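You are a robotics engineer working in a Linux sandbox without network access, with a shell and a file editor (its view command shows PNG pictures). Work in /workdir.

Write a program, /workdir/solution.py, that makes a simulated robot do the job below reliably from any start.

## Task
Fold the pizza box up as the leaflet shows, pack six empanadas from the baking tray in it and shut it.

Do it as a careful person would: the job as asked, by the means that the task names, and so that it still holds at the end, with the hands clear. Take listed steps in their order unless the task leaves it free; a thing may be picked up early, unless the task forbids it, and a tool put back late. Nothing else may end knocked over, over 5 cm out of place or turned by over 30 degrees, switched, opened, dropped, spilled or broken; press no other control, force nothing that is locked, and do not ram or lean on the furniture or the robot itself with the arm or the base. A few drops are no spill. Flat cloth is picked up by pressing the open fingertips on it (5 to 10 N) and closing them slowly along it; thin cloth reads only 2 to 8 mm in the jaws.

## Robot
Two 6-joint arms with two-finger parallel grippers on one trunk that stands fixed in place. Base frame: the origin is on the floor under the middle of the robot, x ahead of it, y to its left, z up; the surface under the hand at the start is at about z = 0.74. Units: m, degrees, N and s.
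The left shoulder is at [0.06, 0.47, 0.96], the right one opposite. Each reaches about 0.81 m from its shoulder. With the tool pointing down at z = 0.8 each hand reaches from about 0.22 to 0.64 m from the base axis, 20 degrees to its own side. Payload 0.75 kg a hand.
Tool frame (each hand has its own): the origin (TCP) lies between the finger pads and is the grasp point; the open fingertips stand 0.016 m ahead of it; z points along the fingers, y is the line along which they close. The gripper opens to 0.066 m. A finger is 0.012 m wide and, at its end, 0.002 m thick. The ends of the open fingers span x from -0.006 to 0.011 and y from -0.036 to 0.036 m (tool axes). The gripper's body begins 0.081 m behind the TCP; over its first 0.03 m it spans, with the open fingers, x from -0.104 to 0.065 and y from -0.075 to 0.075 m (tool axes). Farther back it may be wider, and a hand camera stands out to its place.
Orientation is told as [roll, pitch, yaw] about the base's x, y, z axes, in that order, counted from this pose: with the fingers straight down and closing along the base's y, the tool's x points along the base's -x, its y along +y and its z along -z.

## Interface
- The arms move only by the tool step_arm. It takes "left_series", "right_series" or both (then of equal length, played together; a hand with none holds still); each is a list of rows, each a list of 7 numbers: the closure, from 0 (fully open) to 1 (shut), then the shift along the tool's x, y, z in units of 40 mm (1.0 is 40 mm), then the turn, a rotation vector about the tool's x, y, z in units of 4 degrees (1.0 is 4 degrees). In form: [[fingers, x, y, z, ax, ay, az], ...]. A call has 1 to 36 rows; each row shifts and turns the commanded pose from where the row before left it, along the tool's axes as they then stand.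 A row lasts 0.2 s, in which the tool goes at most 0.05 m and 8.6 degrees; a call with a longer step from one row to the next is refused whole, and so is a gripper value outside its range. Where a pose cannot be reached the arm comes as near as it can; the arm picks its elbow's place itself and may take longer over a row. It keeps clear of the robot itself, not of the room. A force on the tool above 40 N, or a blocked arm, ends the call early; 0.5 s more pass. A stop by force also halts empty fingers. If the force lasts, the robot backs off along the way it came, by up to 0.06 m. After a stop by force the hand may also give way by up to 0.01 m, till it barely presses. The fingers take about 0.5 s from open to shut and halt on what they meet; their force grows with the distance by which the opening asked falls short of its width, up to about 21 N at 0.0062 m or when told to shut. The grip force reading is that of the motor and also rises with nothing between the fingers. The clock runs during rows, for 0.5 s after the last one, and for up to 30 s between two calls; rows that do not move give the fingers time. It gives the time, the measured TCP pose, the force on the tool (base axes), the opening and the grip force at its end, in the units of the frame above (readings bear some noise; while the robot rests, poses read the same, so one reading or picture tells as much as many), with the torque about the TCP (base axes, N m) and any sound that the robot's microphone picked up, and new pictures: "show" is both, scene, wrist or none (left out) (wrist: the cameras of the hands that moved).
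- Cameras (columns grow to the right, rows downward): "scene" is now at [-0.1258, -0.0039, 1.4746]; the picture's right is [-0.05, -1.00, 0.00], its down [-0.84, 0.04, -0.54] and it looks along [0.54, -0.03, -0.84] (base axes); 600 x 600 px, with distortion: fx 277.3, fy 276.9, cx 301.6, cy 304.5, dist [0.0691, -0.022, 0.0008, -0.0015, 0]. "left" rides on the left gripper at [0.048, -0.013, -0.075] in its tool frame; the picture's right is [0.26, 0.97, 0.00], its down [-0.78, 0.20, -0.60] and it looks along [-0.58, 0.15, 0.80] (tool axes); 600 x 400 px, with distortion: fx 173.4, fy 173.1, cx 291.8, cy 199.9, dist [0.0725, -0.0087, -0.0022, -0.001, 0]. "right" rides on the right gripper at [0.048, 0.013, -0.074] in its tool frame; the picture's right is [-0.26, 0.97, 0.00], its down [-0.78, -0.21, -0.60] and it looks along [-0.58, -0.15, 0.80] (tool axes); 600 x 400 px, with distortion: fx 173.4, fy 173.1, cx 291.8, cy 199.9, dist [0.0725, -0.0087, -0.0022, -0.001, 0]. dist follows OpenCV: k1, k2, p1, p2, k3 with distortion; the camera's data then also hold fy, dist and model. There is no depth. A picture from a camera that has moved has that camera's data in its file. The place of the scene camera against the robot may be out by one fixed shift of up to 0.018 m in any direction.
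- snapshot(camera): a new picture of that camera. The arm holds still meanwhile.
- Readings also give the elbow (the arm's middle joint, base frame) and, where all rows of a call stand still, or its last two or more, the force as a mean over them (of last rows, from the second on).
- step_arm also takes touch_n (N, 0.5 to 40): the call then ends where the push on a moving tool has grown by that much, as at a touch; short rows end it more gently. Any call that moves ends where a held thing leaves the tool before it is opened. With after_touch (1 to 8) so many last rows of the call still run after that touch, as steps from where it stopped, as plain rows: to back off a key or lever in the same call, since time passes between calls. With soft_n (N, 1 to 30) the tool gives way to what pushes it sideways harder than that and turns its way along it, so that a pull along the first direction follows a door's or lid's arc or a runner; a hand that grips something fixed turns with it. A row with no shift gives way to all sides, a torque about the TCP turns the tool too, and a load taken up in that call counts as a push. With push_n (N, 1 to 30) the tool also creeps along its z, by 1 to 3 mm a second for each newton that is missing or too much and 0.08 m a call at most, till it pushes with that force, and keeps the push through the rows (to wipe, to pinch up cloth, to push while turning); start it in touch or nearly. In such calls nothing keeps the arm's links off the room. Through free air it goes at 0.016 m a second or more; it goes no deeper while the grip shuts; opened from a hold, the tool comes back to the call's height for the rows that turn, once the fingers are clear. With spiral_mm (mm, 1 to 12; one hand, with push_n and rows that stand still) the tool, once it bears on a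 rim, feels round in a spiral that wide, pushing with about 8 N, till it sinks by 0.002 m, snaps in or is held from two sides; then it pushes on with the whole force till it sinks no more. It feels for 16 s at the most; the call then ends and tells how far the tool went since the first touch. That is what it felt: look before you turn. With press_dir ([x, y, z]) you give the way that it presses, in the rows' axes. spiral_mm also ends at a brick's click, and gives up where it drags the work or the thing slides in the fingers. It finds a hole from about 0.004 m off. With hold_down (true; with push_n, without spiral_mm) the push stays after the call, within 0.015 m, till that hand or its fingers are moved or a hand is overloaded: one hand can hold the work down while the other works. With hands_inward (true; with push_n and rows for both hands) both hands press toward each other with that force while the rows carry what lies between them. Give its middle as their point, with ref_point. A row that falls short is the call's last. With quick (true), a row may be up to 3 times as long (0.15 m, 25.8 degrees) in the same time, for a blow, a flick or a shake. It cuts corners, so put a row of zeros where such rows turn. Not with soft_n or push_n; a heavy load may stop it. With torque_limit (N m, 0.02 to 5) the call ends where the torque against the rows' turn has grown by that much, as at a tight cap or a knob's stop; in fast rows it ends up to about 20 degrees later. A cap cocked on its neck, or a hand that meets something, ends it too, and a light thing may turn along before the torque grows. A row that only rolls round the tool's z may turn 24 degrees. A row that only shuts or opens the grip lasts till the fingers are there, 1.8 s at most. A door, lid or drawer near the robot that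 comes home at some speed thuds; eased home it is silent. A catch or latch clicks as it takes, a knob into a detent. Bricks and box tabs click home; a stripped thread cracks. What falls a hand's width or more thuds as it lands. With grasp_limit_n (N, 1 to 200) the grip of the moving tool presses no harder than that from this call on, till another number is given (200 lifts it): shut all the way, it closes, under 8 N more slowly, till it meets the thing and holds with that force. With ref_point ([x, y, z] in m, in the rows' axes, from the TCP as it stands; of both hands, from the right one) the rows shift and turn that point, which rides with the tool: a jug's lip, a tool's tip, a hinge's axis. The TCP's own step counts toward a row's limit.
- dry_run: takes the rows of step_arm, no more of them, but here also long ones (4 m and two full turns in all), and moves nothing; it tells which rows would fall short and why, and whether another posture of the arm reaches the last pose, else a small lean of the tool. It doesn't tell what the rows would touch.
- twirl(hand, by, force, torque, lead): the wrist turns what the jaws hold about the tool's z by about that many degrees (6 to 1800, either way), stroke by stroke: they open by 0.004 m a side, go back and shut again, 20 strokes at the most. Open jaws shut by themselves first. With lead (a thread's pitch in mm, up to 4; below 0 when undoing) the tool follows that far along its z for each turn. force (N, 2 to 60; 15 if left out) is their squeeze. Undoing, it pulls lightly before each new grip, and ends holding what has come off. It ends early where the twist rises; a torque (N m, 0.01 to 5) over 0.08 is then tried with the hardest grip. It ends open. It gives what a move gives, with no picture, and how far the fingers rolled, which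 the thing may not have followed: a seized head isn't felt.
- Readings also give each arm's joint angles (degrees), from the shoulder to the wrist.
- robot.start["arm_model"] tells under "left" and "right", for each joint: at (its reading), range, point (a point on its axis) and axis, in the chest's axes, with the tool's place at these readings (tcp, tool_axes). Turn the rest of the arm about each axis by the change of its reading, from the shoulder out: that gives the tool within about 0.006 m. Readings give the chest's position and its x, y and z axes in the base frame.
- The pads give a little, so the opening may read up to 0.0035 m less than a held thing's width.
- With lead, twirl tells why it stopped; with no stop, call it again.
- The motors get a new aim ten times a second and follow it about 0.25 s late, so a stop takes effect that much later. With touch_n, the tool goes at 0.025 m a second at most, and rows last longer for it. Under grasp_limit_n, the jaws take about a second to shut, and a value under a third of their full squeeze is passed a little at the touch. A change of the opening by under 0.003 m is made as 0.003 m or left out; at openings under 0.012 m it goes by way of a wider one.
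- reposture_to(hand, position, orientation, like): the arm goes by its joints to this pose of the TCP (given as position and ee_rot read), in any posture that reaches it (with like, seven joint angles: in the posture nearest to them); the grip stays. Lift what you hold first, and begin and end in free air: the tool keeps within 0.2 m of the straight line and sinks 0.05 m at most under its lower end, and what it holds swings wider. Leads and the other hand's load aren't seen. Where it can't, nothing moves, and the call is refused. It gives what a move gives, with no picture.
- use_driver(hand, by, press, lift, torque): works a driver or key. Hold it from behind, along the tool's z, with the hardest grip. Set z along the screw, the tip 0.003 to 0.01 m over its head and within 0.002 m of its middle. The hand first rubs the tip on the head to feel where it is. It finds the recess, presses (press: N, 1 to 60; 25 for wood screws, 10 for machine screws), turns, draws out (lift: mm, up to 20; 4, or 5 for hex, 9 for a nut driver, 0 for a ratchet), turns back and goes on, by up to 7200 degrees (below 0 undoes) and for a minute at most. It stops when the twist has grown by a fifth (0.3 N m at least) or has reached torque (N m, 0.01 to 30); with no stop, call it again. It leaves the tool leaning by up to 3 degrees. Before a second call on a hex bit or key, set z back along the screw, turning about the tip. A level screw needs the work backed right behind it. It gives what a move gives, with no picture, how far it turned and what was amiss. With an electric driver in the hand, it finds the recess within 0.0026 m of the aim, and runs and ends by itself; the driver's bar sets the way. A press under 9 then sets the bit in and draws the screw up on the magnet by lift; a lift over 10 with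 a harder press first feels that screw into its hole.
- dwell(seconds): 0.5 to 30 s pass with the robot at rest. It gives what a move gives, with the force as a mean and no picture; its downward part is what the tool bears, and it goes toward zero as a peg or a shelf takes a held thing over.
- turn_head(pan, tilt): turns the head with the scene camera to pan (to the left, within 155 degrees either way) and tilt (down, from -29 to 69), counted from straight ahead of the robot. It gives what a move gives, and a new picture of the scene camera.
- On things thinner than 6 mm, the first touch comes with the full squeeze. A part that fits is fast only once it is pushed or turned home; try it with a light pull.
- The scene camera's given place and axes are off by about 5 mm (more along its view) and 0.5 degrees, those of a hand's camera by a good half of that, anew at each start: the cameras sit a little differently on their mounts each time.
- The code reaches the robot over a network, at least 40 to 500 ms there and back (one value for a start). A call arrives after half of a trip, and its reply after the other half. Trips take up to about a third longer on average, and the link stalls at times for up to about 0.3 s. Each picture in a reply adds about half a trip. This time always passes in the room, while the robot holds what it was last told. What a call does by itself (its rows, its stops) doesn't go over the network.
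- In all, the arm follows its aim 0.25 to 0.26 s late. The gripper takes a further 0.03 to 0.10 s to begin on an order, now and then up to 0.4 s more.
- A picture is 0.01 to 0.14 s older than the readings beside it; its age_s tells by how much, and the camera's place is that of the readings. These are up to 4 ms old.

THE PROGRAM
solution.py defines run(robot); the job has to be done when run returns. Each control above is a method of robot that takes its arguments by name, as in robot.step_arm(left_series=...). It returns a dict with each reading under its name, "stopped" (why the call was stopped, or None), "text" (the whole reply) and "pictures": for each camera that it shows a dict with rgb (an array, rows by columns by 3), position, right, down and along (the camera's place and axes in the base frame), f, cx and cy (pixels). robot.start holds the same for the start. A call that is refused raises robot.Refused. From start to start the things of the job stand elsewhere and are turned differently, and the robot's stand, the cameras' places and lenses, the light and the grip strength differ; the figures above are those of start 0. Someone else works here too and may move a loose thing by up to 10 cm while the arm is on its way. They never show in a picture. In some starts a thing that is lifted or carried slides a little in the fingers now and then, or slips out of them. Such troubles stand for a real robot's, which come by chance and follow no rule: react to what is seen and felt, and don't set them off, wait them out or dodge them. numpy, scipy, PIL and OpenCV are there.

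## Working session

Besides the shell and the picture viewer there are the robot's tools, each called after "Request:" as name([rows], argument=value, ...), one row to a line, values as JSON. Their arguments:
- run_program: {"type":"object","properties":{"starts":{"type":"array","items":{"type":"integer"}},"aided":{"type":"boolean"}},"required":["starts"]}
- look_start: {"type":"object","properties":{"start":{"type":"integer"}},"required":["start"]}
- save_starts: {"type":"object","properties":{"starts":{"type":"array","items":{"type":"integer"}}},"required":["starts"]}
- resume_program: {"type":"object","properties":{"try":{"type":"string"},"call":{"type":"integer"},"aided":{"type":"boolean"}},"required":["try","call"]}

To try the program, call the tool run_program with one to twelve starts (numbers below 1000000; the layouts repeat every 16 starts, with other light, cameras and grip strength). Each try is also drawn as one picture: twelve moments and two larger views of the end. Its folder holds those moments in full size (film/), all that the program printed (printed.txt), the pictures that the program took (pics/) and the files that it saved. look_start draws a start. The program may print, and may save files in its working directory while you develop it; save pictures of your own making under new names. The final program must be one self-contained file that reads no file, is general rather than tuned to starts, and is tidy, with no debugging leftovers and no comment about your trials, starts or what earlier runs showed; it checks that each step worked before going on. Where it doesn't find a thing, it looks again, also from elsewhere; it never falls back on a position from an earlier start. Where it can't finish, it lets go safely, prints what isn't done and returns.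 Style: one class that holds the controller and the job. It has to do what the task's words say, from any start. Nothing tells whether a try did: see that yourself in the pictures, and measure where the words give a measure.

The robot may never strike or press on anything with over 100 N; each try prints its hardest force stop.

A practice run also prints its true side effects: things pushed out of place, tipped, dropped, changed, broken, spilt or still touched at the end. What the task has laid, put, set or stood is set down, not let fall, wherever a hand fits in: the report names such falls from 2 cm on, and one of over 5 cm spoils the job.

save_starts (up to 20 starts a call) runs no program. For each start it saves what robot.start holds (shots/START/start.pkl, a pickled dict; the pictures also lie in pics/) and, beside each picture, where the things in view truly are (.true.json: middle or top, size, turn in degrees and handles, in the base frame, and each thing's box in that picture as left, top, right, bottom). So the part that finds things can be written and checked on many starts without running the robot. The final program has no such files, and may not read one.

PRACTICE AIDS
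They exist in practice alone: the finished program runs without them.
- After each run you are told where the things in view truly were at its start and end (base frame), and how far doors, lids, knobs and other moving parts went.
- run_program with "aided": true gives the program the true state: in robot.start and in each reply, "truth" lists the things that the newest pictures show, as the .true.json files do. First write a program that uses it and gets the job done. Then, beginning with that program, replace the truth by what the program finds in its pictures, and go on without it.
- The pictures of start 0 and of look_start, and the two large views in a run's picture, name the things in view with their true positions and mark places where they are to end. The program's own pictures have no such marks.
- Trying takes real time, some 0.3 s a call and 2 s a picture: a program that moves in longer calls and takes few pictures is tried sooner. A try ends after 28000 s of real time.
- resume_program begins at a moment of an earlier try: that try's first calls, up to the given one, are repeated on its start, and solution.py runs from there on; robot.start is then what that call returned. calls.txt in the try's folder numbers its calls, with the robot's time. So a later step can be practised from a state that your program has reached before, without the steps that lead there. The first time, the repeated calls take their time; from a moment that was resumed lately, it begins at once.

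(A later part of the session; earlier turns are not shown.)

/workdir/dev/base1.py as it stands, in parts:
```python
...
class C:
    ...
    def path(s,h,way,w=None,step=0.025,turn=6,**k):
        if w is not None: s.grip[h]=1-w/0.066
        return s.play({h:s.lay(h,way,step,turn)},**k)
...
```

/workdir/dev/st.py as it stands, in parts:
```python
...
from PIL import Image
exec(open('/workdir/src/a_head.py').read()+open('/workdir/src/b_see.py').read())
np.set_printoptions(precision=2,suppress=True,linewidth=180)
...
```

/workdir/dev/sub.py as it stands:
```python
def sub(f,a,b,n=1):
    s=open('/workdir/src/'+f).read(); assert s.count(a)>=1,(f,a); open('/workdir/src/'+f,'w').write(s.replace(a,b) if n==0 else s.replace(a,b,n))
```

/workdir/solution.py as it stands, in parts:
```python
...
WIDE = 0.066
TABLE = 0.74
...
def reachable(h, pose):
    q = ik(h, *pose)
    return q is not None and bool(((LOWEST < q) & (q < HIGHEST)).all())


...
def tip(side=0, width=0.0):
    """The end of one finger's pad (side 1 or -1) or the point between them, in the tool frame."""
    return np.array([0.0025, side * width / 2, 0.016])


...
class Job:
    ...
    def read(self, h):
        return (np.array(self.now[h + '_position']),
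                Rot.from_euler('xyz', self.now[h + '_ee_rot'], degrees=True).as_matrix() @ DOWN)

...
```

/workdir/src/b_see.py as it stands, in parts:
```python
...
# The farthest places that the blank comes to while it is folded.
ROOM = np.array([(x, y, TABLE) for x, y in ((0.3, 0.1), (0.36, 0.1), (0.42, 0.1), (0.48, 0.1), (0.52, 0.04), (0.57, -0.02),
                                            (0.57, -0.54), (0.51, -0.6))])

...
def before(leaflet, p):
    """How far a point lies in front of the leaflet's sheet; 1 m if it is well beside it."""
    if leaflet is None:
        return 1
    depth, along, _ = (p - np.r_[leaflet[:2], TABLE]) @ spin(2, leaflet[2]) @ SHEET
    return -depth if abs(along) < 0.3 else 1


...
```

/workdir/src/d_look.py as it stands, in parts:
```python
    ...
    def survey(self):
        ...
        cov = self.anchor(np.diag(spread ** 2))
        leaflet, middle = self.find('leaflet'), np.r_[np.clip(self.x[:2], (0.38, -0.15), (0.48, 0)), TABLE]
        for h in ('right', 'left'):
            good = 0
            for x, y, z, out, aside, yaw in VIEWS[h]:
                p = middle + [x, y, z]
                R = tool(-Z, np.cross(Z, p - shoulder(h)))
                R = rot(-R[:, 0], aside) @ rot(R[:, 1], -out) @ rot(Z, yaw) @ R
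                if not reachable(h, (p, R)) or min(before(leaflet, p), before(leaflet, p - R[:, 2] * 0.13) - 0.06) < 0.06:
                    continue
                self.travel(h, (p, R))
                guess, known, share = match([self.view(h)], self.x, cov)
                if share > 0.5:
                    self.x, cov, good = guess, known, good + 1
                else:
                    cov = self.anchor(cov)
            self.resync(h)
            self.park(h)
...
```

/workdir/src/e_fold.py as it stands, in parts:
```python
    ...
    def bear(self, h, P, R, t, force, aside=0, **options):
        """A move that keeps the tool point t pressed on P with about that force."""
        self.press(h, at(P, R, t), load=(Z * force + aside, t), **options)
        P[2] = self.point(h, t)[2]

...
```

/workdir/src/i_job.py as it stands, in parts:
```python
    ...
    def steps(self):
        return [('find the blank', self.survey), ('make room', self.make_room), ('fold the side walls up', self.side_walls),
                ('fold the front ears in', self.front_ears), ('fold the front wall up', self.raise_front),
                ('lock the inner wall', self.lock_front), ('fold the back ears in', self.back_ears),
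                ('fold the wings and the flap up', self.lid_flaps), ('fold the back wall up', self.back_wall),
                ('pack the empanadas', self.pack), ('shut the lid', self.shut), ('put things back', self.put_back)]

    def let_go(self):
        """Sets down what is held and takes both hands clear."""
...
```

```bash
cd /workdir && cat src/e_fold.py src/f_walls.py
```

```text
    # ---- creasing with one hand: one finger pins the card inside the crease, the other turns the panel up
    def hinge(self, name, along):
        """For a crease on the table: a place on it, the way out, the panel's width, the inner finger, the lean."""
        B, i = self.box()[1], NAMES.index(name)
        out = np.cross(Z, AXIS[i])
        across = B @ (Y if abs(out[1]) > 0.5 else -X)
        K, n = self.spot(*(abs(out) * CREASE[i] + abs(AXIS[i]) * along)), B @ out
        length = (PANELS['inner' if name == 'top' else name][1] @ out).max() - CREASE[i] @ out
        return K, n, length, -np.sign(n @ across), lambda a: rot(np.cross(n, Z), a) @ tool(-Z, across)

    def bear(self, h, P, R, t, force, aside=0, **options):
        """A move that keeps the tool point t pressed on P with about that force."""
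        self.press(h, at(P, R, t), load=(Z * force + aside, t), **options)
        P[2] = self.point(h, t)[2]

    def press(self, h, pose, **options):
        """A move that goes on when card slides out of the fingers."""
        for _ in range(3):
            if self.go(h, pose, **options) or 'left the tool' not in self.why:
                break

    def away(self, h, side, lean):
        """Lets the panel go, and stands the hand up before it leaves: a leaning fingertip can catch in the card."""
        t, wide, R = tip(side, self.width(h)), tip(side, WIDE), self.aim[h][1]
        P = self.point(h, t)
        self.press(h, at(P, R, t), load=(Z * 7, t), rows=2)
        half = lean(0.45 * np.degrees(np.arccos(min(1, -R[2, 2]))))
        self.press(h, at(P, half, wide), load=(Z * 6, wide), jaws=[WIDE], step=0.004, turn=3, rows=3)
        self.press(h, at(P, lean(-1), wide), load=(Z * 8, wide), turn=4)
        self.pinched = P, lean(-1), wide
        self.go(h, at(P + Z * 0.07, lean(0), wide))

    def free(self, h):
        """Rocks the fingertip where it last stood, in case the blank still clings to it."""
        P, R, t = self.pinched
        self.go(h, at(P + Z * 0.06, R, t), at(P, R, t), step=0.012)
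        for a in (15, -15, 0):
            self.press(h, at(P, rot(R[:, 1], a) @ R, t), load=(Z * 10, t), turn=4)
        self.rise(h, 0.83)

    def lift(self, h, name, along):
        """Starts a crease: the outer pad takes the cut edge up by friction."""
        K, n, length, side, lean = self.hinge(name, along)
        inner, outer, E = tip(side, WIDE), tip(-side, WIDE), K + n * (length + 0.004)
        level, force = -2.3, 25.5 + 2.5 * (n[0] + n[1])
        self.go(h, at(E + Z * 0.01, lean(-7), outer), jaws=WIDE)
        self.settle(h, tries=2)
        self.go(h, at(E - Z * 0.001, lean(-7), outer), load=(Z * 3, outer), step=0.004)
        E = np.r_[E[:2], self.point(h, outer)[2]] - n * 0.007
        self.go(h, at(E, lean(-7), outer), load=(Z * 2, outer), step=0.003)
        P = E - n * WIDE + Z * CARD
        self.go(h, at(P, lean(level - 0.3), inner), load=(Z * 10, inner * [1, 0.3, 1]), turn=1.5)
        P = self.point(h, inner)
        self.bear(h, P, lean(level), inner, force, rows=2)
        for _ in range(3):
            w = self.width(h) - 0.002
            self.bear(h, P, lean(level), tip(side, w), force, n * 6, jaws=w - 0.004, rows=2)
            if self.width(h) > w - 0.002:
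                break
        d, reached = max(self.width(h) - length, 0.004), 0
        self.note('d%.0f' % (d * 1000))
        for a, squeeze in ((2, 6), (5, 7), (9, 8), (13, 8), (18, 8), (24, 8), (31, 7), (38, 6)):
            w = d * np.cos(np.radians(a)) + np.sqrt(length ** 2 - (d * np.sin(np.radians(a))) ** 2)
            P -= n * 0.001
            self.bear(h, P, lean(level + a), tip(side, w), force, n * 7, jaws=w - squeeze / 1000, turn=2, rows=2)
            self.trail(h, a, w, P, n, side)
            if self.width(h) < w - squeeze / 1000 + 0.001:
                break
            reached, force = a, min(38, force + np.clip(34.5 - np.linalg.norm(self.force(h)), -2, 2))
        self.probe(h, name)
        self.away(h, side, lean)
        return reached * 1.25

    def bend(self, h, name, along, top):
        """Takes a started crease further, the hand leaning over with the panel's edge."""
        K, n, length, side, lean = self.hinge(name, along)
        start = self.angle(name)
        force, aside = np.interp(start, [10, 40], [24, 20]), np.interp(start, [10, 40], [3, 1])
        first = min(0, start / 7.5 - 2.7)
        reach = rim(length, 0, min(start, 25) if name == 'flap' else start, 0)[0]
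        d = min(length * 0.92, WIDE - 0.004 - reach)
        w = min(WIDE, d + reach + 0.007)
        P = self.pin(h, K - n * d, lean(first), tip(side, w), length * np.sin(np.radians(start)), force)
        d = (K - P) @ n
        up = rim(length, d, start, first)[1]
        for a in (first, 6, 15, 25, 35, 45)[:5 + (start > 16)]:
            angles = np.arange(a - 5, a + 90, 0.25)
            angle = min(top, angles[np.argmin([abs(rim(length, d, b, a)[1] - up) for b in angles])])
            w = span(length, d, angle, a)
            squeeze = np.interp(angle - a, [10, 20, 35, 60], [0.008, 0.0065, 0.004, 0.002])
            self.bear(h, P, lean(a), tip(side, w), force, n * aside, jaws=[w - squeeze], turn=2.5, rows=3)
        while 90 < angle < top and rim(length, d, min(top, angle + 12), 45)[0] > 0.002:
            angle = min(top, angle + 12)
            w = span(length, d, angle, 45)
            t = tip(side, w)
            self.press(h, at(P, lean(45), t), load=(Z * force, t), jaws=[max(0, w - 0.003)], rows=3)
        # Near the end a side wall's ears bear on the blank and lever the hand up.
        raised = lambda: self.point(h, tip(side, self.width(h)))[2] - P[2]
        while angle > 155 and raised() > 0.0015 and force < 32 and np.linalg.norm(self.force(h)) < 33:
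            self.note('r%.1f/F%.0f' % (raised() * 1000, np.linalg.norm(self.force(h))))
            force += 4
            self.press(h, at(P, lean(45), tip(side, w)), load=(Z * force, tip(side, w)), jaws=[w - 0.005], rows=3)
        self.note('r%.1f' % (raised() * 1000))
        angle -= max(0, raised()) * 1600 * (angle > 155)
        self.trail(h, angle, w, P, n, side)
        self.probe(h, name)
        self.away(h, side, lean)
        return angle

    def flatten(self, h, name, along, top):
        """Lays a standing panel over inward, so that it springs back to upright."""
        K, n, length, side, lean = self.hinge(name, along)
        start = self.angle(name)
        d = min(length + 0.003, WIDE - 0.004 - rim(length, 0, start, 0)[0])
        P = self.pin(h, K - n * d, lean(0), tip(side, WIDE), length, 22)
        d = (K - P) @ n
        for angle in np.r_[start + 3, np.arange(100, top - 5, 15), top]:
            u, v = rim(min(length - 0.012, d - 0.008), d, angle, 0)
            v = max(v + 0.001, 0.001)
            a = min(38, np.degrees(np.arctan2(v, u))) if angle > 90 else 20
            w = max(np.hypot(u, v), span(length, d, angle, a)) if angle < 90 + a else np.hypot(u, v)
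            self.bear(h, P, lean(a), tip(side, w), 22, jaws=[min(WIDE, w - 0.001)],
                      turn=3, rows=2)
            self.trail(h, angle, w, P, n, side)
        self.probe(h, name)
        self.away(h, side, lean)
        return top

    def pin(self, h, P, R, t, clear, force):
        """Sets the inner fingertip down on the card at P and presses; gives where it has come to stand."""
        self.go(h, at(P + Z * max(0.012, clear + 0.008), R, t), jaws=2 * abs(t[1]))
        self.settle(h, tries=2)
        self.go(h, at(P + Z * 0.008, R, t), at(P + Z * 0.002, R, t), load=(Z * 5, t), step=0.006)
        P = self.point(h, t)
        self.bear(h, P, R, t, force, rows=2)
        return P

    def drag(self, home, where, force):
        """Slides the box under the fingertips till its point `where` is at home; to turn it takes both hands."""
        start, share = self.spot(*where, 0), 0.42 / max(abs(self.x[2]), 0.42)
        shift, turn = np.r_[home + where - start[:2], 0] * share, -self.x[2] * share

        def carried(pose, part=1):
            T = spin(2, (turn + 0.04 * np.sign(turn)) * part)
            return start + shift * part + T @ (pose[0] - start), T @ pose[1]

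        def fits(h, pose):
            return all(p[0] > 0.29 and reachable(h, (p + (p - shoulder(h)) * [0.03, 0.03, 0], R))
                       for p, R in (pose, carried(pose)))
        helpers = [(-0.06, 0.18, None), (-0.06, 0.13, None)] * int(turn > 0.3) + [(0, 0.15, 35), (-0.06, 0.18, 35)]
        helpers = helpers if self.angle('front') < 5 else [(0, 0.05, 35)]
        helper = next((place for place in helpers if fits('left', self.pinning('left', *place, 0))), None)
        if abs(turn) < 0.06 or not helper:
            turn = 0
        places = [(0, -0.25), (-0.04, -0.25), (-0.04, -0.32), (0.05, -0.2)]
        places += [(0.08, -0.08)] * int(turn > 0.3) if turn else [(0, -0.05), (0.04, -0.05), (0.04, 0.03)]
        poses = [at(self.spot(*place, 0), self.box()[1] @ R) for place in places for R in (DOWN, tool(-Z, -X))]
        poses, (p0, R0) = [pose for pose in poses if fits('right', pose)], self.aim['right']
        if not poses:
            raise GiveUp('the box is out of reach')
        p, R = min(poses, key=lambda pose: np.linalg.norm(pose[0] - p0) - np.trace(pose[1].T @ R0))
        self.over('right', (p + Z * 0.015, R), jaws=0.06)
        self.settle('right', 0.003, 1)
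        self.go('right', (p + Z * 0.002, R), load=(Z * 6, tip()), step=0.005)
        self.go('right', at(self.point('right', tip()), R), load=(Z * force, tip()), rows=2)
        if turn:
            self.pin_box('left', *helper)
        begin = {h: at(self.point(h, tip()), self.aim[h][1]) for h in ('right', 'left')[:1 + bool(turn)]}
        moves = {h: carried(pose)[0] - pose[0] for h, pose in begin.items()}
        parts = np.linspace(0, 1, int(max(map(np.linalg.norm, moves.values())) / 0.008) + 3)[1:]
        self.play({h: self.lay(h, [carried(pose, part) for part in parts],
                               load=(Z * force + moves[h] * 5 / (np.linalg.norm(moves[h]) + 0.002), tip()))
                   for h, pose in begin.items()})
        for h in begin:
            self.settle(h, 0.004, 2)
            self.show('dragged', h)
        self.x[:2], self.x[2] = carried(self.box())[0][:2], self.x[2] + turn
        self.rise('right', 0.83)
        if turn:
            self.park('left')

    def astray(self, home, where, slack=0):
        off = self.spot(*where, 0)[:2] - where - home
        return abs(self.x[2]) > 0.085 or (abs(off - slack / 2) > np.abs(slack) / 2 + np.array([0.012, 0.015])).any()

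    def bring(self, x, y):
        home, where = np.array([x, y]), np.zeros(2)
        for force in (13, 13, 16, 19, 22, 22, 22):
            if not self.astray(home, where):
                return
            self.park('left')
            self.drag(home, where, force)
            self.look('right')
        raise GiveUp('the box does not slide into place')

    def crease(self, name, along, want, home):
        """Folds a panel up until it stays at about that angle by itself."""
        parts, (c, B) = ('top', 'inner') if name == 'top' else (name,), self.box()
        where, home = ((self.hinge(name, along)[0] - c) @ B)[:2], np.array(home)

        def above():
            K, n, length, _, lean = self.hinge(name, along)
            return at(K + n * (length * np.cos(self.x[ANGLE[name]]) - 0.04) + Z * 0.08, lean(0))
        h, guesses, top, folds, drags = 'right', (), 12 + want / 0.61, 0, 0
        for _ in range(40):
            self.over(h, nearest(h, above()), jaws=WIDE)
            if not self.look(h, guesses=guesses):
                if guesses:
                    self.free(h)
                self.hover(h, above, guesses)
            start, guesses = sum(map(self.angle, parts)), ()
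            if start > want - (3 if want < 70 else 4 * folds - 3):
                return
            if self.astray(home, where, -0.05 * self.hinge(name, along)[1][:2]):
                self.drag(home, where, np.clip(10 + 3 * drags, 13, 22))
                drags += 1
                continue
            drags = 0
            if start < 8:
                most = self.lift(h, name, along)
            elif start < 72 or name[0] != 'wing':
                most = self.bend(h, name, along, 160 if name[0] == 'side' else min(top, 149))
                folds += (name[0] == 'side') * np.interp(most, [138, 140, 155, 157], [0, 0.3, 0.3, 1])
            else:
                most, top, folds = self.flatten(h, name, along, min(top + 13, 172)), top + 4, folds + 1
            if name[0] == 'side' and most > 150:
                ears = [ANGLE[ear, name[1]] for ear in ('front ear', 'back ear')]
                self.x[ears] = np.radians(min(3 * (148 - most), -10))
            angle = max(start, 0.6 * (most - 12 * len(parts)))
            for part in parts:
                guesses = self.expect(part, *np.array([angle, 0, min(105, angle + 15)]) / len(parts))
            guesses = [dict.fromkeys(parts, *guess.values()) for guess in guesses]
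        raise GiveUp(f'a crease does not fold: {name}')

    # ---- the walls: one hand holds the box, the other folds
    def pinning(self, h, x, y, lean, z):
        p = self.spot(x, y, z)
        return at(p, rot(X, SIDE[h] * lean) @ self.box()[1] @ DOWN if lean else leaning(h, p, 22))

    def hold(self, h, x, y, lean):
        self.hover(h, lambda: self.pinning(h, x, y, lean, 0.08))
        self.pin_box(h, x, y, lean)

    def pin_box(self, h, x, y, lean):
        """Presses the box on the table with the shut fingers, leaning away from the other hand."""
        self.over(h, self.pinning(h, x, y, lean, 0.02), jaws=0)
        self.settle(h, tries=1)
        self.go(h, self.pinning(h, x, y, lean, 0.003), load=(Z * 4, tip()), step=0.006)
        P = self.point(h, tip())
        P[2] -= 2 * np.clip(P[2] - self.spot(x, y, 0.005)[2], 0, 0.007)
        self.go(h, at(P, self.aim[h][1]), load=(Z * 15, tip()), rows=3)
        self.show('hold', h)

    def clamp(self, h, s):
        """Takes a side wall between the fingers and presses the box down."""
        pose = lambda z: at(self.spot(s * 0.1085, -0.085, z), tool(-Z, -self.box()[1] @ X))
        for _ in range(3):
            self.hover(h, lambda: pose(0.08))
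            self.go(h, pose(0.063), jaws=0.044)
            self.settle(h, tries=1)
            self.go(h, pose(0.018))
            self.settle(h, tries=1)
            self.grip(h, 0)
            self.go(h, self.aim[h], load=(Z * 8, tip()), rows=2)
            self.show('clamp', h)
            if 0.0004 < self.width(h) < 0.008:
                self.x[ANGLE['side', s]] = np.radians(89)
                return
            self.release(h)
        raise GiveUp('a side wall cannot be gripped')

    def release(self, h):
        self.go(h, self.aim[h], rows=2)
        self.grip(h, 0.03)
        self.rise(h)

    def sweep(self, h, name, want):
        """Turns an ear inward with the shut fingers until it stays at about that angle."""
        s, end, t = name[1], 1 if name[0] == 'front ear' else -1, np.array([0.0025, 0, -0.004])

        def pose(angle, z=0.049):
            arm = lambda a: rot(Z, a) @ [0.011, 0.036, 0] + [0.1065, 0.1085, 0]
            far = max((self.spot(*arm(a) * [s, end, 0]) for a in (-66, -30, 30, 90, 160)),
                      key=lambda p: np.linalg.norm(p - shoulder(h)))
            return at(self.spot(*arm(angle) * [s, end, 0] + Z * z), leaning(h, far, 8), t)
        guesses, top, held = self.expect(name, self.angle(name), -45, 100), 12 + want / 0.59, self.spot(0, 0, 0)
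        for _ in range(4):
            self.hover(h, lambda: pose(40, 0.12), guesses)
            start = self.angle(name)
            if np.linalg.norm(self.spot(0, 0, 0) - held) > 0.02:
                raise GiveUp('the box slides from under the hand')
            if start > want - 5:
                return
            first = -66 if start < 45 else min(start, 60) - 40
            self.go(h, pose(first, 0.09), jaws=0)
            self.go(h, pose(first))
            self.settle(h, tries=1)
            self.go(h, *[pose(a) for a in np.r_[np.arange(first + 12, top, 12), top]])
            self.settle(h, tries=1)
            self.probe(h, name)
            self.go(h, *[pose(a) for a in np.arange(top - 20, 60, -20)], pose(60), pose(55, 0.09))
            guesses, top = self.expect(name, want, -45, 100), min(top + 7, 174)
        raise GiveUp(f'an ear does not stay in: {name}')

    def front(self, dy, z, angle=0, r=0, x=-0.02):
        """A place dy inside the front crease and z above it, and from there r along a panel at that angle."""
        a = np.radians(angle)
        return self.spot(x, 0.111 - dy + r * np.cos(a), CARD / 2 + z + r * np.sin(a))

    def scoop(self, h):
        """Slides a finger under the raised front edge and swings the whole front up."""
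        _, n, _, side, lean = self.hinge('front', 0)
        outer, E = tip(-side, WIDE), self.front(-0.112, 0, x=0.02)
        self.over(h, at(E + Z * 0.012, lean(-40), outer), jaws=WIDE)
        self.settle(h, tries=2)
        self.go(h, at(E - Z * 0.001, lean(-40), outer), load=(Z * 2, outer), step=0.004)
        E[2] = self.point(h, outer)[2] + 0.002
        self.go(h, at(E, lean(-40), outer), rows=2)
        self.go(h, at(E - n * 0.02, lean(-40), outer), step=0.003)
        self.show('under', h, -side)
        for part in np.split(np.arange(4.0, 92, 5), 3):
            self.go(h, *[at(self.front(0, 0, a - 1.3, 0.086, 0.02), lean(a / 6 - 40), outer) for a in part],
                    load=(rot(np.cross(n, Z), part[-1] - 90) @ n * 2, outer), step=0.008)
        self.probe(h, 'front')
        p, R = self.aim[h]
        self.go(h, (p + n * 0.03, R), (p + n * 0.07 + Z * 0.02, R), (p + n * 0.07 + Z * 0.04, R))

    def stand(self, h, other):
        """Pushes the front wall upright and turns what rises above it inward; tells whether nothing stopped that."""
        _, n, _, side, lean = self.hinge('front', 0)
        inner, outer, fold = tip(side, WIDE), tip(-side, WIDE), self.angle('top') + self.angle('inner')
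        if fold > 60:
            self.over(h, at(self.front(-0.055, 0.025), lean(-40), outer), 0.88, WIDE)
            self.settle(h, tries=1)
            return self.go(h, at(self.front(-0.003, 0.028), lean(-40), outer), step=0.005, load=(n * 3, outer))
        angles = np.linspace(min(60, self.angle('front')) - 12, 90, 6)
        widths, radii = np.interp(angles, [35, 75], [0.012, WIDE]), np.interp(angles, [60, 90], [0.088, 0.068])
        poses = [at(self.front(0, 0, a - 3, r), lean(-30), tip(side, w)) for a, r, w in zip(angles, radii, widths)]
        self.over(h, (poses[0][0] + n * 0.02, poses[0][1]), 0.88, widths[0])
        self.go(h, *poses, jaws=widths, step=0.01, load=(n * 3, inner))
        self.settle(h, tries=2)
        self.show('stand', h, side)
        # Only a push close above the wall makes the wall top's crease give before the inner wall's does.
        felt = np.linalg.norm(self.force(other))
        spare = np.clip(31 - felt, -3, 9)
        for a, r, force in ((100, 0.017, 16), (115, 0.017, 21), (130, 0.019, 20), (145, 0.025, 14), (160, 0.036, 7)):
            push = rot(np.cross(n, Z), a - 90) @ n * force
            pose = at(self.front(0, 0.049, a, r) + unit(push) * 0.0035, lean(-32), inner)
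            hold = Z * (15 + spare * force / 20) - n * max(0, push @ n - 15)
            if not self.play({h: self.lay(h, [pose], load=(push, inner), rows=4),
                              other: self.lay(other, [self.aim[other]], load=(hold, tip()), rows=4)}):
                return False
            self.probe(h, 'front', 'top', 'inner')
            self.note('o%.0f' % np.linalg.norm(self.force(other)))
            self.show('push', h, side)
            before, felt = felt, np.linalg.norm(self.force(other))
            spare -= np.clip(felt - 34, 0, 4)
            if before > 36 and felt < 15:
                return False
        return True

    def wrap(self, h, path):
        """Leads the inner fingertip along a path (mm inward, mm up, lean, force), the outer one backing the front wall.

        Tells whether the card has let it get there."""
        _, n, _, side, lean = self.hinge('front', 0)
        for dy, z, a, force in path:
            w, P = (dy / 1000 + CARD / 2) / np.cos(np.radians(a)), self.front(dy / 1000, z / 1000)
            self.press(h, at(P, lean(a), tip(side, w)), jaws=[w - 0.001], rows=4, load=(Z * force + n, tip(side, w)))
            self.note('%d,%d:w%.0f/F%.0f/z%.0f' % (dy, z, (self.width(h) - w) * 1000, self.force(h)[2], (self.point(h, tip(side, self.width(h))) - P)[2] * 1000))
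        self.probe(h, 'top', 'inner', ('side', 1), ('side', -1), ('front ear', 1), ('front ear', -1))
        return self.point(h, tip(side, self.width(h)))[2] < P[2] + 0.008

    def roll(self, h, other):
        """Turns the inner wall down behind the front wall and squeezes the two together; tells whether it has them."""
        n, s = self.hinge('front', 0)[1], min((1, -1), key=lambda s: self.angle(('side', s)))
        for attempt in range(3):
            if self.wrap(h, [(36, 61, -38, 7), (26, 57, -38, 10), (20, 53, -38, 13), (20, 51, -38, 15),
                             (30, 49, -30, 11), (42, 46, -22, 7), (48, 41, -12, 6)]):
                break
            # The ear of a side wall that leans outward stands proud and props the inner wall.
            self.x[[ANGLE[k] for k in ('front', 'top', 'inner')]] = np.radians([91, 66, 14])
            (self.release if attempt else self.rise)(other)
            self.clamp(other, s * (-1) ** attempt)
            self.wrap(h, [(44, 50, -25, 4)])
        else:
            self.rise(h)
            self.release(other)
            return False
        self.wrap(h, [(46, 31, -5, 6), (42, 23, 0, 7), (36, 17, 0, 9), (31, 11, 0, 12), (29, 3, 0, 14)])
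        p, R = self.aim[h]
        self.go(h, (p, R), rows=3, load=(Z * 2, tip()))
        for w in (0.024, 0.018, 0.012, 0.006, 0.002, 0.002):
            shift = n * (0.03 - np.clip(self.width(h), 0.009, w + 0.008)) / 2
            self.press(h, (p + shift, R), jaws=[w], rows=5, load=(Z, tip()))
        self.show('squeezed', h)
        doubled = 0.006 < self.width(h) < 0.012
        if doubled:
            p = at(np.r_[self.point(h, tip())[:2], self.front(0, 0.002)[2]], R)[0]
            for force in (22, 14):
                self.go(h, (p, R), load=(Z * force, tip()), rows=3)
            self.show('down', h)
            for w in (0.005, 0.008, 0.011, 0.014, 0.018):
                self.press(h, (p, R), jaws=[w], load=(Z * 14, tip()), rows=5)
        self.grip(h, 0.03)
        self.rise(h)
        (self.release if attempt else self.rise)(other)
        return doubled

    def coax(self, h, x):
        """Strokes down the doubled wall with a light grip, so that tabs standing beside their slots drop in."""
        leans = [rot(self.box()[1] @ Y, a) @ self.hinge('front', 0)[4](0) for a in (0, -8, -16)]
        R = next((R for R in leans if reachable(h, at(self.spot(x + 0.008, 0.1, 0.068), R))), leans[-1])
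        pose = lambda z: at(self.spot(x, 0.107, z), R)
        self.over(h, pose(0.068), jaws=0.04)
        self.settle(h, tries=2)
        self.go(h, pose(0.032))
        self.grip(h, 0, grasp_limit_n=7)
        self.show('light', h)
        self.probe(h, 'top', 'inner')
        self.press(h, pose(0.004), step=0.003, load=(Z * 10, tip()))
        self.show('stroked', h)
        self.probe(h, 'top', 'inner')
        for w in (0.008, 0.011, 0.014, 0.018):
            self.press(h, pose(0.004), jaws=[w], load=(Z * 8, tip()), rows=5)
        self.grip(h, 0.03, grasp_limit_n=200)
        self.probe(h, 'top', 'inner')
        self.rise(h)

    def seat(self, h, x):
        """Presses on the front wall's top, so that the inner wall's tabs go home."""
        leans = [rot(X, SIDE[h] * a) @ tool(-Z, self.box()[1] @ X) for a in (0, 6, 12, 18)]
        R = next((R for R in leans if reachable(h, at(self.spot(x + 0.008, 0.1, 0.068), R))), leans[-1])
        pose = lambda z: at(self.spot(x, 0.1065, z), R)
        self.over(h, pose(0.068), jaws=0.05)
        self.settle(h, tries=2)
        self.go(h, pose(0.053), load=(Z * 5, tip()), step=0.005)
        P = self.point(h, tip())
        for force in (12, 20, 28):
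            self.go(h, at(P - Z * 0.001, self.aim[h][1]), load=(Z * force, tip()), rows=3)
        self.show('seat', h)
        self.probe(h, 'top', 'inner')
        self.rise(h)
```

```bash
cd /workdir && cat src/g_lid.py; cat dev/mock.py; ls runs | tail -5
```

```text
    # ---- the lid
    def on_lid(self, back, lid, r, up=0.0):
        """A place on the lid's middle line, r from its crease and up from it on the inside."""
        p = rot(-X, back) @ (rot(-X, lid) @ [0, -r, up] - Y * 0.0505)
        return self.spot(*p + [0, -0.112, CARD / 2])

    def hoist(self, h):
        """Takes the lid by its flap and raises it, so that the back wall is creased and the lid stays off the table."""
        n = self.hinge('flap', 0)[1]

        def pose(angle, lid, off=0.0):
            R = rot(np.cross(self.box()[1] @ -Y, Z), angle + max(62, self.angle('flap')) - 90)
            return at(self.on_lid(angle - lid, lid, 0.2095) + R @ Z * (0.018 + off),
                      R @ rot(n, np.interp(angle, [45, 75], [0, 18])) @ self.hinge('flap', 0)[4](0))
        now = lambda off=0.0: pose(self.angle('back') + self.angle('lid'), self.angle('lid'), off)
        self.hover(h, lambda: now(0.07))
        self.go(h, now(0.04), jaws=0.04)
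        self.settle(h, tries=2)
        self.go(h, now())
        self.settle(h, tries=1)
        self.grip(h, 0)
        self.show('flap', h)
        if self.width(h) > 0.0004:
            # A pull along the lid keeps its crease from giving in place of the back wall's.
            start, lid = self.angle('back') + self.angle('lid'), self.angle('lid')
            for part in np.split(np.linspace(start + 5, 80, 18), 3):
                pull = rot(np.cross(n, Z), part[-1]) @ -n * np.interp(part[-1], [25, 55], [1, 4])
                path = [pose(a, np.interp(a - start, [0, 30], [lid, 13])) for a in part]
                self.go(h, *path, step=0.012, load=(pull, tip()))
                self.probe(h, 'back', 'lid', 'flap')
                self.show('hoist', h)
            self.go(h, *[pose(a, 0) for a in np.arange(70, 23, -4)], step=0.012)
            self.x[[ANGLE['back'], ANGLE['lid']]] = np.radians([26, 0])
        self.grip(h, 0.04)
        self.go(h, now(0.07))

    def swing(self, h, stop):
        """Carries the lid over on the back of one hand's shut fingers, while the other keeps the box from sliding."""
        brace = lambda y, z: at(self.spot(0, y, z), tool(-Z - self.box()[1] @ Y, self.box()[1] @ Y))
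        self.hover(stop, lambda: brace(0.126, 0.11), z=0.88)
        self.go(stop, brace(0.126, 0.03), jaws=0, grasp_limit_n=200)
        self.settle(stop, tries=1)
        self.go(stop, brace(0.116, 0.03))
        R, back, lid = self.hinge('flap', 0)[4](-45), self.angle('back'), self.angle('lid')
        if back + lid > 70:
            # Once both creases are soft, only a push low on the lid stands the back wall up.
            start = self.on_lid(back, lid, 0.015) - self.box()[1] @ Y * 0.08
            path = [(a, lid, 0.015) for a in np.linspace(back - 10, 90, 8)]
            path += [(90, lid + (60 - lid) * f, 0.015 + 0.085 * f) for f in np.linspace(0.1, 1, 8)]
        else:
            start = self.on_lid(0, 0, 0.26, 0.03)
            angles = np.r_[np.linspace(back + lid - 3, 125, 29), np.linspace(129, 150, 7)]
            lids = np.maximum(np.clip(0.2 * angles, lid, max(lid, 12)), angles - 90)
            path = zip(angles - lids, lids, np.interp(angles, [110, 140], [0.188, 0.1]))
        self.over(h, at(start, R), 0.95, 0)
        path = [at(self.on_lid(*place, -0.003), R) for place in path]
        self.go(h, path[0])
        self.go(h, *path[1:], step=0.012)
        self.show('swung', h)
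        self.probe(stop, 'back', 'lid', 'flap', ('wing', 1), ('wing', -1))
        (p, R), n = self.aim[stop], self.box()[1] @ Y
        self.go(stop, (p + n * 0.04 + Z * 0.01, R), (p + n * 0.08 + Z * 0.12, R))

    def pinch(self, h, lid, ahead, under, load):
        """Holds the lid down with one fingertip and sets the other so many mm ahead of its end and under its plane."""
        _, _, _, side, lean = self.hinge('front', 0)
        top = self.on_lid(90, lid, 0.185, -0.002)
        gap = self.on_lid(90, lid, 0.2095 + ahead / 1000, under / 1000) - top
        w = np.linalg.norm(gap)
        self.press(h, at(top, lean(np.degrees(np.arcsin(gap[2] / w))), tip(side, w)), jaws=[min(w, WIDE)],
                   step=0.004, rows=3, load=(load, tip(-side, w)))
        self.note('%d:z%.0f' % (lid, (self.point(h, tip(side, self.width(h))) - top)[2] * 1000))
        self.probe(h, 'back', 'lid', 'flap')

    def tuck(self, h, other):
        """Lowers the lid and bends its flap in behind the front wall, while the other hand backs the box."""
        _, n, _, side, lean = self.hinge('front', 0)
        inner, start = tip(side, WIDE), min(52, self.angle('back') + self.angle('lid') - 94)
        pose = lambda lid, a, up=0.0: at(self.on_lid(90, lid, 0.185, -0.002) + Z * up, lean(a), inner)
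        p, R = pose(start, -8, 0.03)
        self.go(h, (p + n * 0.08 + Z * 0.01, R), (p, R), jaws=WIDE)
        self.settle(h, tries=1)
        self.go(h, *[pose(lid, -5) for lid in np.linspace(start + 3, 64, 3)], step=0.008)
        (p, R), Q, T = self.aim[other], self.spot(0, -0.126, 0.02), tool(-Z * 0.866 + n * 0.5, np.cross(n, Z))
        self.go(other, (p - R[:, 2] * 0.04, R), at(Q - n * 0.03 + Z * 0.1, T), at(Q - n * 0.02, T),
                at(Q + n * 0.004, T), jaws=0.05)
        # The fingertip slides up the flap toward its crease, which keeps the lid against the other finger.
        for lid, ahead, under, force in ((64, 31, 31, 0), (65, 19, 32, 1), (68, 6, 28, 3), (72, -3, 26, 3),
                                         (76, -5, 25, 3), (80, -4, 25, 3), (82, -2, 21, 3), (84, 0, 17, 3),
                                         (86, 14, 11.5, 0), (87, 37.5, 9, 0)):
            self.pinch(h, lid, ahead, under, n * force + Z * 2.5 * (lid > 79))
        self.go(h, pose(89, -12), jaws=[WIDE], step=0.004, load=(Z * 6, inner))
        self.probe(h, 'back', 'lid', 'flap')
        p, R = self.aim[other]
        self.go(other, (p - n * 0.03, R), (p - n * 0.14 + Z * 0.02, R))
        self.park(other)
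        p, R = self.aim[h]
        self.go(h, (p + Z * 0.02, R), step=0.004)
        self.go(h, (p + Z * 0.07 + n * 0.03, R), (p + Z * 0.14 + n * 0.08, R))
import glob,sys,pickle,traceback,os
exec(''.join(open(f).read() for f in sorted(glob.glob('/workdir/src/[a-y]_*.py'))))
class Refused(Exception): pass
class Mock:
    Refused=Refused
    def __init__(s,st):
        s.start=pickle.load(open(f'/workdir/shots/{st}/start.pkl','rb')); s.now=dict(s.start); s.rows=0; s.calls=0; s.bad={}
        s.p={h:(np.array(s.now[h+'_position']),Rot.from_euler('xyz',s.now[h+'_ee_rot'],degrees=True).as_matrix()@DOWN) for h in SIDE}
    def out(s):
        for h in SIDE:
            q=ik(h,*s.p[h]); p,R=s.p[h] if q is None else fk(h,q+yielding(h,q))
            low=min((p+R@tip(k,s.now[h+'_opening']))[2] for k in(1,-1)); p=p+Z*max(0,TABLE+0.002-low)
            s.now[h+'_position']=p; s.now[h+'_ee_rot']=Rot.from_matrix(R@DOWN).as_euler('xyz',degrees=True)
        s.now['stopped']=None; s.now['text']=''; return dict(s.now)
    def flag(s,what):
        st=[f.name for f in traceback.extract_stack() if f.name not in('<module>','step_arm','play','go','flag','<lambda>')]
        s.bad.setdefault('>'.join(st)+' '+what[0],what[1:])
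    def step_arm(s,**k):
        s.calls+=1
        for h in SIDE:
            for r in k.get(h+'_series',[]):
                p,R=s.p[h]; r=np.array(r); assert np.linalg.norm(r[1:4])*0.04<=0.05 and np.linalg.norm(r[4:])*4<=8.6
                s.p[h]=p+R@r[1:4]*0.04,R@Rot.from_rotvec(np.radians(r[4:]*4)).as_matrix(); s.rows+=1
                s.now[h+'_opening']=max((1-r[0])*WIDE,s.floor())
                if not reachable(h,s.p[h]): q=ik(h,*s.p[h]); s.flag((h+' reach',s.p[h][0].round(3),None if q is None else np.degrees(q).round()))
                p,R=s.p[h]; pts=np.array([(0,y,0.016) for y in(-0.035,0.035)]+[(x,y,z) for x,y in((-0.104,0),(0.065,0),(0,0.075),(0,-0.075),(0.03,0.06),(0.03,-0.06),(-0.03,0.06),(-0.03,-0.06)) for z in(-0.081,-0.11)]+[(x,y,z) for x,y in((.04,0),(-.04,0),(0,.04),(0,-.04)) for z in(-0.16,-0.2)])@R.T+p
                if ((pts[:,0]<0.19)&(pts[:,2]<0.835)).any(): s.flag((h+' deck',p.round(3)))
                L=W['leaflet']; loc=(pts-np.r_[L[:2],TABLE])@spin(2,L[2])@SHEET
                if 'slide_leaflet' in [f.name for f in traceback.extract_stack()]:
                    if s.now[h+'_opening']<0.01: loc=loc[:0]
                    else: loc=np.where((abs(loc[:,0])<0.012)[:,None],loc,9)
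                if ((abs(loc[:,1])<0.215)&(loc[:,2]<0.325)&(loc[:,0]>-0.015)&(loc[:,0]<0.05)).any(): s.flag((h+' leaflet',p.round(3),loc[:,0].max().round(3)))
                if on_tray(W['tray'],pts[2:][pts[2:,2]<0.785]): s.flag((h+' tray',p.round(3)))
                body=lambda h:s.p[h][0]-s.p[h][1][:,2]*0.11
                d=np.linalg.norm(body('left')-body('right'))
                if d<0.17: s.flag(('near',round(d,3)))
        return s.out()
    def floor(s):
        names=[f.name for f in traceback.extract_stack()]
        return 0.008 if 'roll' in names else 0.035 if {'take','put'}&set(names) else 0.002
    def reposture_to(s,hand,position,orientation,like):
        s.p[hand]=np.array(position),Rot.from_euler('xyz',orientation,degrees=True).as_matrix()@DOWN; return s.out()
    def turn_head(s,**k): pass
    def dwell(s,**k): return s.out()
class M(Job):
    def note(s,*a): pass
    show=probe=trail=spotted=note
    def look(s,*h,guesses=()): s.n+=1+len(h); s.share=0.7; return True
    def view(s,name): s.n+=1; return name
    def anchor(s,cov): return cov
    def slide_tray(s,a,b,f): Job.slide_tray(s,a,b,f); W['tray']=b; print('tray',b.round(3))
    def slide_leaflet(s,a,b,f):
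        grip=s.grip
        def g(h,w,**k):
            if w>0.01: W['leaflet']=b+(np.array([0.008,0.003,0.1]) if b[0]>0.6 else 0)
            return grip(h,w,**k)
        s.grip=g; Job.slide_leaflet(s,a,b,f); del s.grip; print('leaflet',b.round(3))
    def coax(s,h,x): Job.coax(s,h,x); s.clicks+=0.5
    def stock(s,h,n):
        o,a,c=Job.stock(s,h,n); return o,a,lambda m,half: len(GONE) if half==0.1 else 0
    def lift(s,*a,**k): Job.lift(s,*a,**k); return 56
def sight(view,x,name): return W[name].copy()
def match(views,x,cov,guesses=()): VN[views[0]]=VN.get(views[0],0)+1; return x,cov,0.7
def crust(view,x): return np.zeros((400,700),np.uint8)
def pastries(mask):
    T=json.load(open(f'/workdir/shots/{ST}/pics/000_scene.true.json'))['things']
    E=[(np.r_[t['centre'][:2]+(W['tray']-W0['tray'])[:2],TABLE],rot(Z,t['yaw'])@X,0.036) for t in T if t['name']=='empanada']
    return [e for i,e in enumerate(E) if i not in GONE]
import json
for ST in map(int,sys.argv[1:]):
    VN={}; T=[t for g in glob.glob(f'/workdir/shots/{ST}/pics/*.true.json') for t in json.load(open(g))['things']]; tr=[t for t in T if t['name']=='baking tray']; bx=[t for t in T if t['name']=='pizza box'][0]
    W0=dict(tray=np.r_[tr[0]['centre'][:2],np.radians(tr[0]['yaw']+90)] if tr else np.array([0.557,0.095,0.82]) if ST==1 else np.array([0.45,0.3,0]),leaflet=np.array([0.499,-0.356,-0.768]) if ST==1 else np.array([bx['centre'][0]+0.235,-0.15,-0.12])); W=dict(W0)
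    r=Mock(ST); j=M(r); j.n=0; GONE=set(); j.x[:3]=(0.304,-0.234,-0.785) if ST%16==1 else (*bx['centre'][:2],0)
    def put(*a):
        ok=Job.put(j,*a); return ok
    take=j.take
    def take2(h,place,*a):
        f=take(h,place,*a); T=json.load(open(f'/workdir/shots/{ST}/pics/000_scene.true.json'))['things']
        GONE.add(int(np.argmin([np.linalg.norm(t['centre'][:2]+(W['tray']-W0['tray'])[:2]-place[:2]) for t in T if t['name']=='empanada']))); return f
    j.take=take2
    for what,step in j.steps():
        try: step()
        except GiveUp as e: print(ST,'GIVEUP',what,e,[f.name+':%d'%f.lineno for f in traceback.extract_tb(e.__traceback__)][1:])
    print(ST,'calls',r.calls,'rows',r.rows,'pics',j.n,VN)
    for k,v in r.bad.items(): print('  ',k,*v)
098_start97
099_start33
099_start49
099_start81
099_start97
```

```bash
cd /workdir && python3 - <<'P'
import sys
sys.path.insert(0,'dev')
from sub import sub
sub('b_see.py','''ROOM = np.array([(x, y, TABLE) for x, y in ((0.3, 0.1), (0.36, 0.1), (0.42, 0.1), (0.48, 0.1), (0.52, 0.04), (0.57, -0.02),
                                            (0.57, -0.54), (0.51, -0.6))])''','''ROOM = np.array([(x, y, TABLE) for x, y in ((0.3, 0.1), (0.36, 0.1), (0.42, 0.1), (0.48, 0.1), (0.52, 0.04),
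                                            (0.57, -0.02), (0.57, -0.54), (0.51, -0.6))])''')
sub('d_look.py','''                if not reachable(h, (p, R)) or min(before(leaflet, p), before(leaflet, p - R[:, 2] * 0.13) - 0.06) < 0.06:
''','''                clear = before(leaflet, p) >= 0.06 and before(leaflet, p - R[:, 2] * 0.13) >= 0.12
                if not (clear and reachable(h, (p, R))):
''')
sub('i_job.py','''        return [('find the blank', self.survey), ('make room', self.make_room), ('fold the side walls up', self.side_walls),
                ('fold the front ears in', self.front_ears), ('fold the front wall up', self.raise_front),
                ('lock the inner wall', self.lock_front), ('fold the back ears in', self.back_ears),
                ('fold the wings and the flap up', self.lid_flaps), ('fold the back wall up', self.back_wall),
                ('pack the empanadas', self.pack), ('shut the lid', self.shut), ('put things back', self.put_back)]
''','''        return [('find the blank', self.survey), ('make room', self.make_room),
                ('fold the side walls up', self.side_walls), ('fold the front ears in', self.front_ears),
                ('fold the front wall up', self.raise_front), ('lock the inner wall', self.lock_front),
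                ('fold the back ears in', self.back_ears), ('fold the wings and the flap up', self.lid_flaps),
                ('fold the back wall up', self.back_wall), ('pack the empanadas', self.pack),
                ('shut the lid', self.shut), ('put things back', self.put_back)]
''')
sub('e_fold.py','''            self.bear(h, P, lean(a), tip(side, w), 22, jaws=[min(WIDE, w - 0.001)],
                      turn=3, rows=2)''','''            self.bear(h, P, lean(a), tip(side, w), 22, jaws=[min(WIDE, w - 0.001)], turn=3, rows=2)''')
P
./mk.sh && awk 'length>120 {print FILENAME": "FNR": "$0}' solution.py; grep -n "self\.\(show\|note\|trail\|probe\|spotted\)" solution.py; python3 -m pyflakes solution.py 2>&1 | head; wc -l solution.py; python3 dev/mock.py 1 0 10 4 2>&1 | tail -40
```

```text
python3.13: No module named pyflakes
1647 solution.py
leaflet [ 0.628 -0.48  -0.768]
tray [0.557 0.22  0.82 ]
tray [0.557 0.095 0.82 ]
leaflet [ 0.499 -0.356 -0.768]
1 calls 903 rows 4452 pics 216 {'right': 18, 'left': 19, 'scene': 4}
   survey>travel left deck [0.224 0.023 0.838]
   make_room>slide>slide_leaflet>slide_leaflet>g>grip right leaflet [ 0.537 -0.658  0.869] 9.0
   make_room>slide>slide_leaflet>slide_leaflet right leaflet [ 0.528 -0.671  0.874] 9.0
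   front_ears>sweep near 0.168
   put_back>slide>slide_leaflet>slide_leaflet right leaflet [ 0.545 -0.695  0.876] 9.0
0 calls 795 rows 3436 pics 178 {'right': 10, 'left': 10, 'scene': 2}
   front_ears>sweep near 0.168
10 calls 812 rows 3471 pics 180 {'right': 10, 'left': 10, 'scene': 2}
   survey>travel left deck [0.224 0.023 0.838]
   front_ears>sweep near 0.168
4 calls 795 rows 3410 pics 178 {'right': 10, 'left': 10, 'scene': 2}
   front_ears>sweep near 0.168
```

```bash
cd /workdir && python3 - <<'P'
import ast
t=ast.parse(open('solution.py').read())
for f in ast.walk(t):
    if isinstance(f,ast.FunctionDef):
        st={n.id for n in ast.walk(f) if isinstance(n,ast.Name) and isinstance(n.ctx,ast.Store)}|{a.arg for a in f.args.args}
        ld={n.id for n in ast.walk(f) if isinstance(n,ast.Name) and isinstance(n.ctx,ast.Load)}
        u=st-ld-{'_','self'}
        if u: print(f.name,u)
names={n.id for n in ast.walk(t) if isinstance(n,ast.Name) and isinstance(n.ctx,ast.Load)}|{n.attr for n in ast.walk(t) if isinstance(n,ast.Attribute) and isinstance(n.ctx,ast.Load)}
for f in ast.walk(t):
    if isinstance(f,ast.FunctionDef) and f.name not in names: print('unused def',f.name)
for n in t.body:
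    if isinstance(n,ast.Assign):
        for x in ast.walk(n.targets[0]):
            if isinstance(x,ast.Name) and x.id not in names: print('unused',x.id)
P
cp solution.py bak_099/solution_final_100.py
```

```text
unused def run
unused def __init__
```

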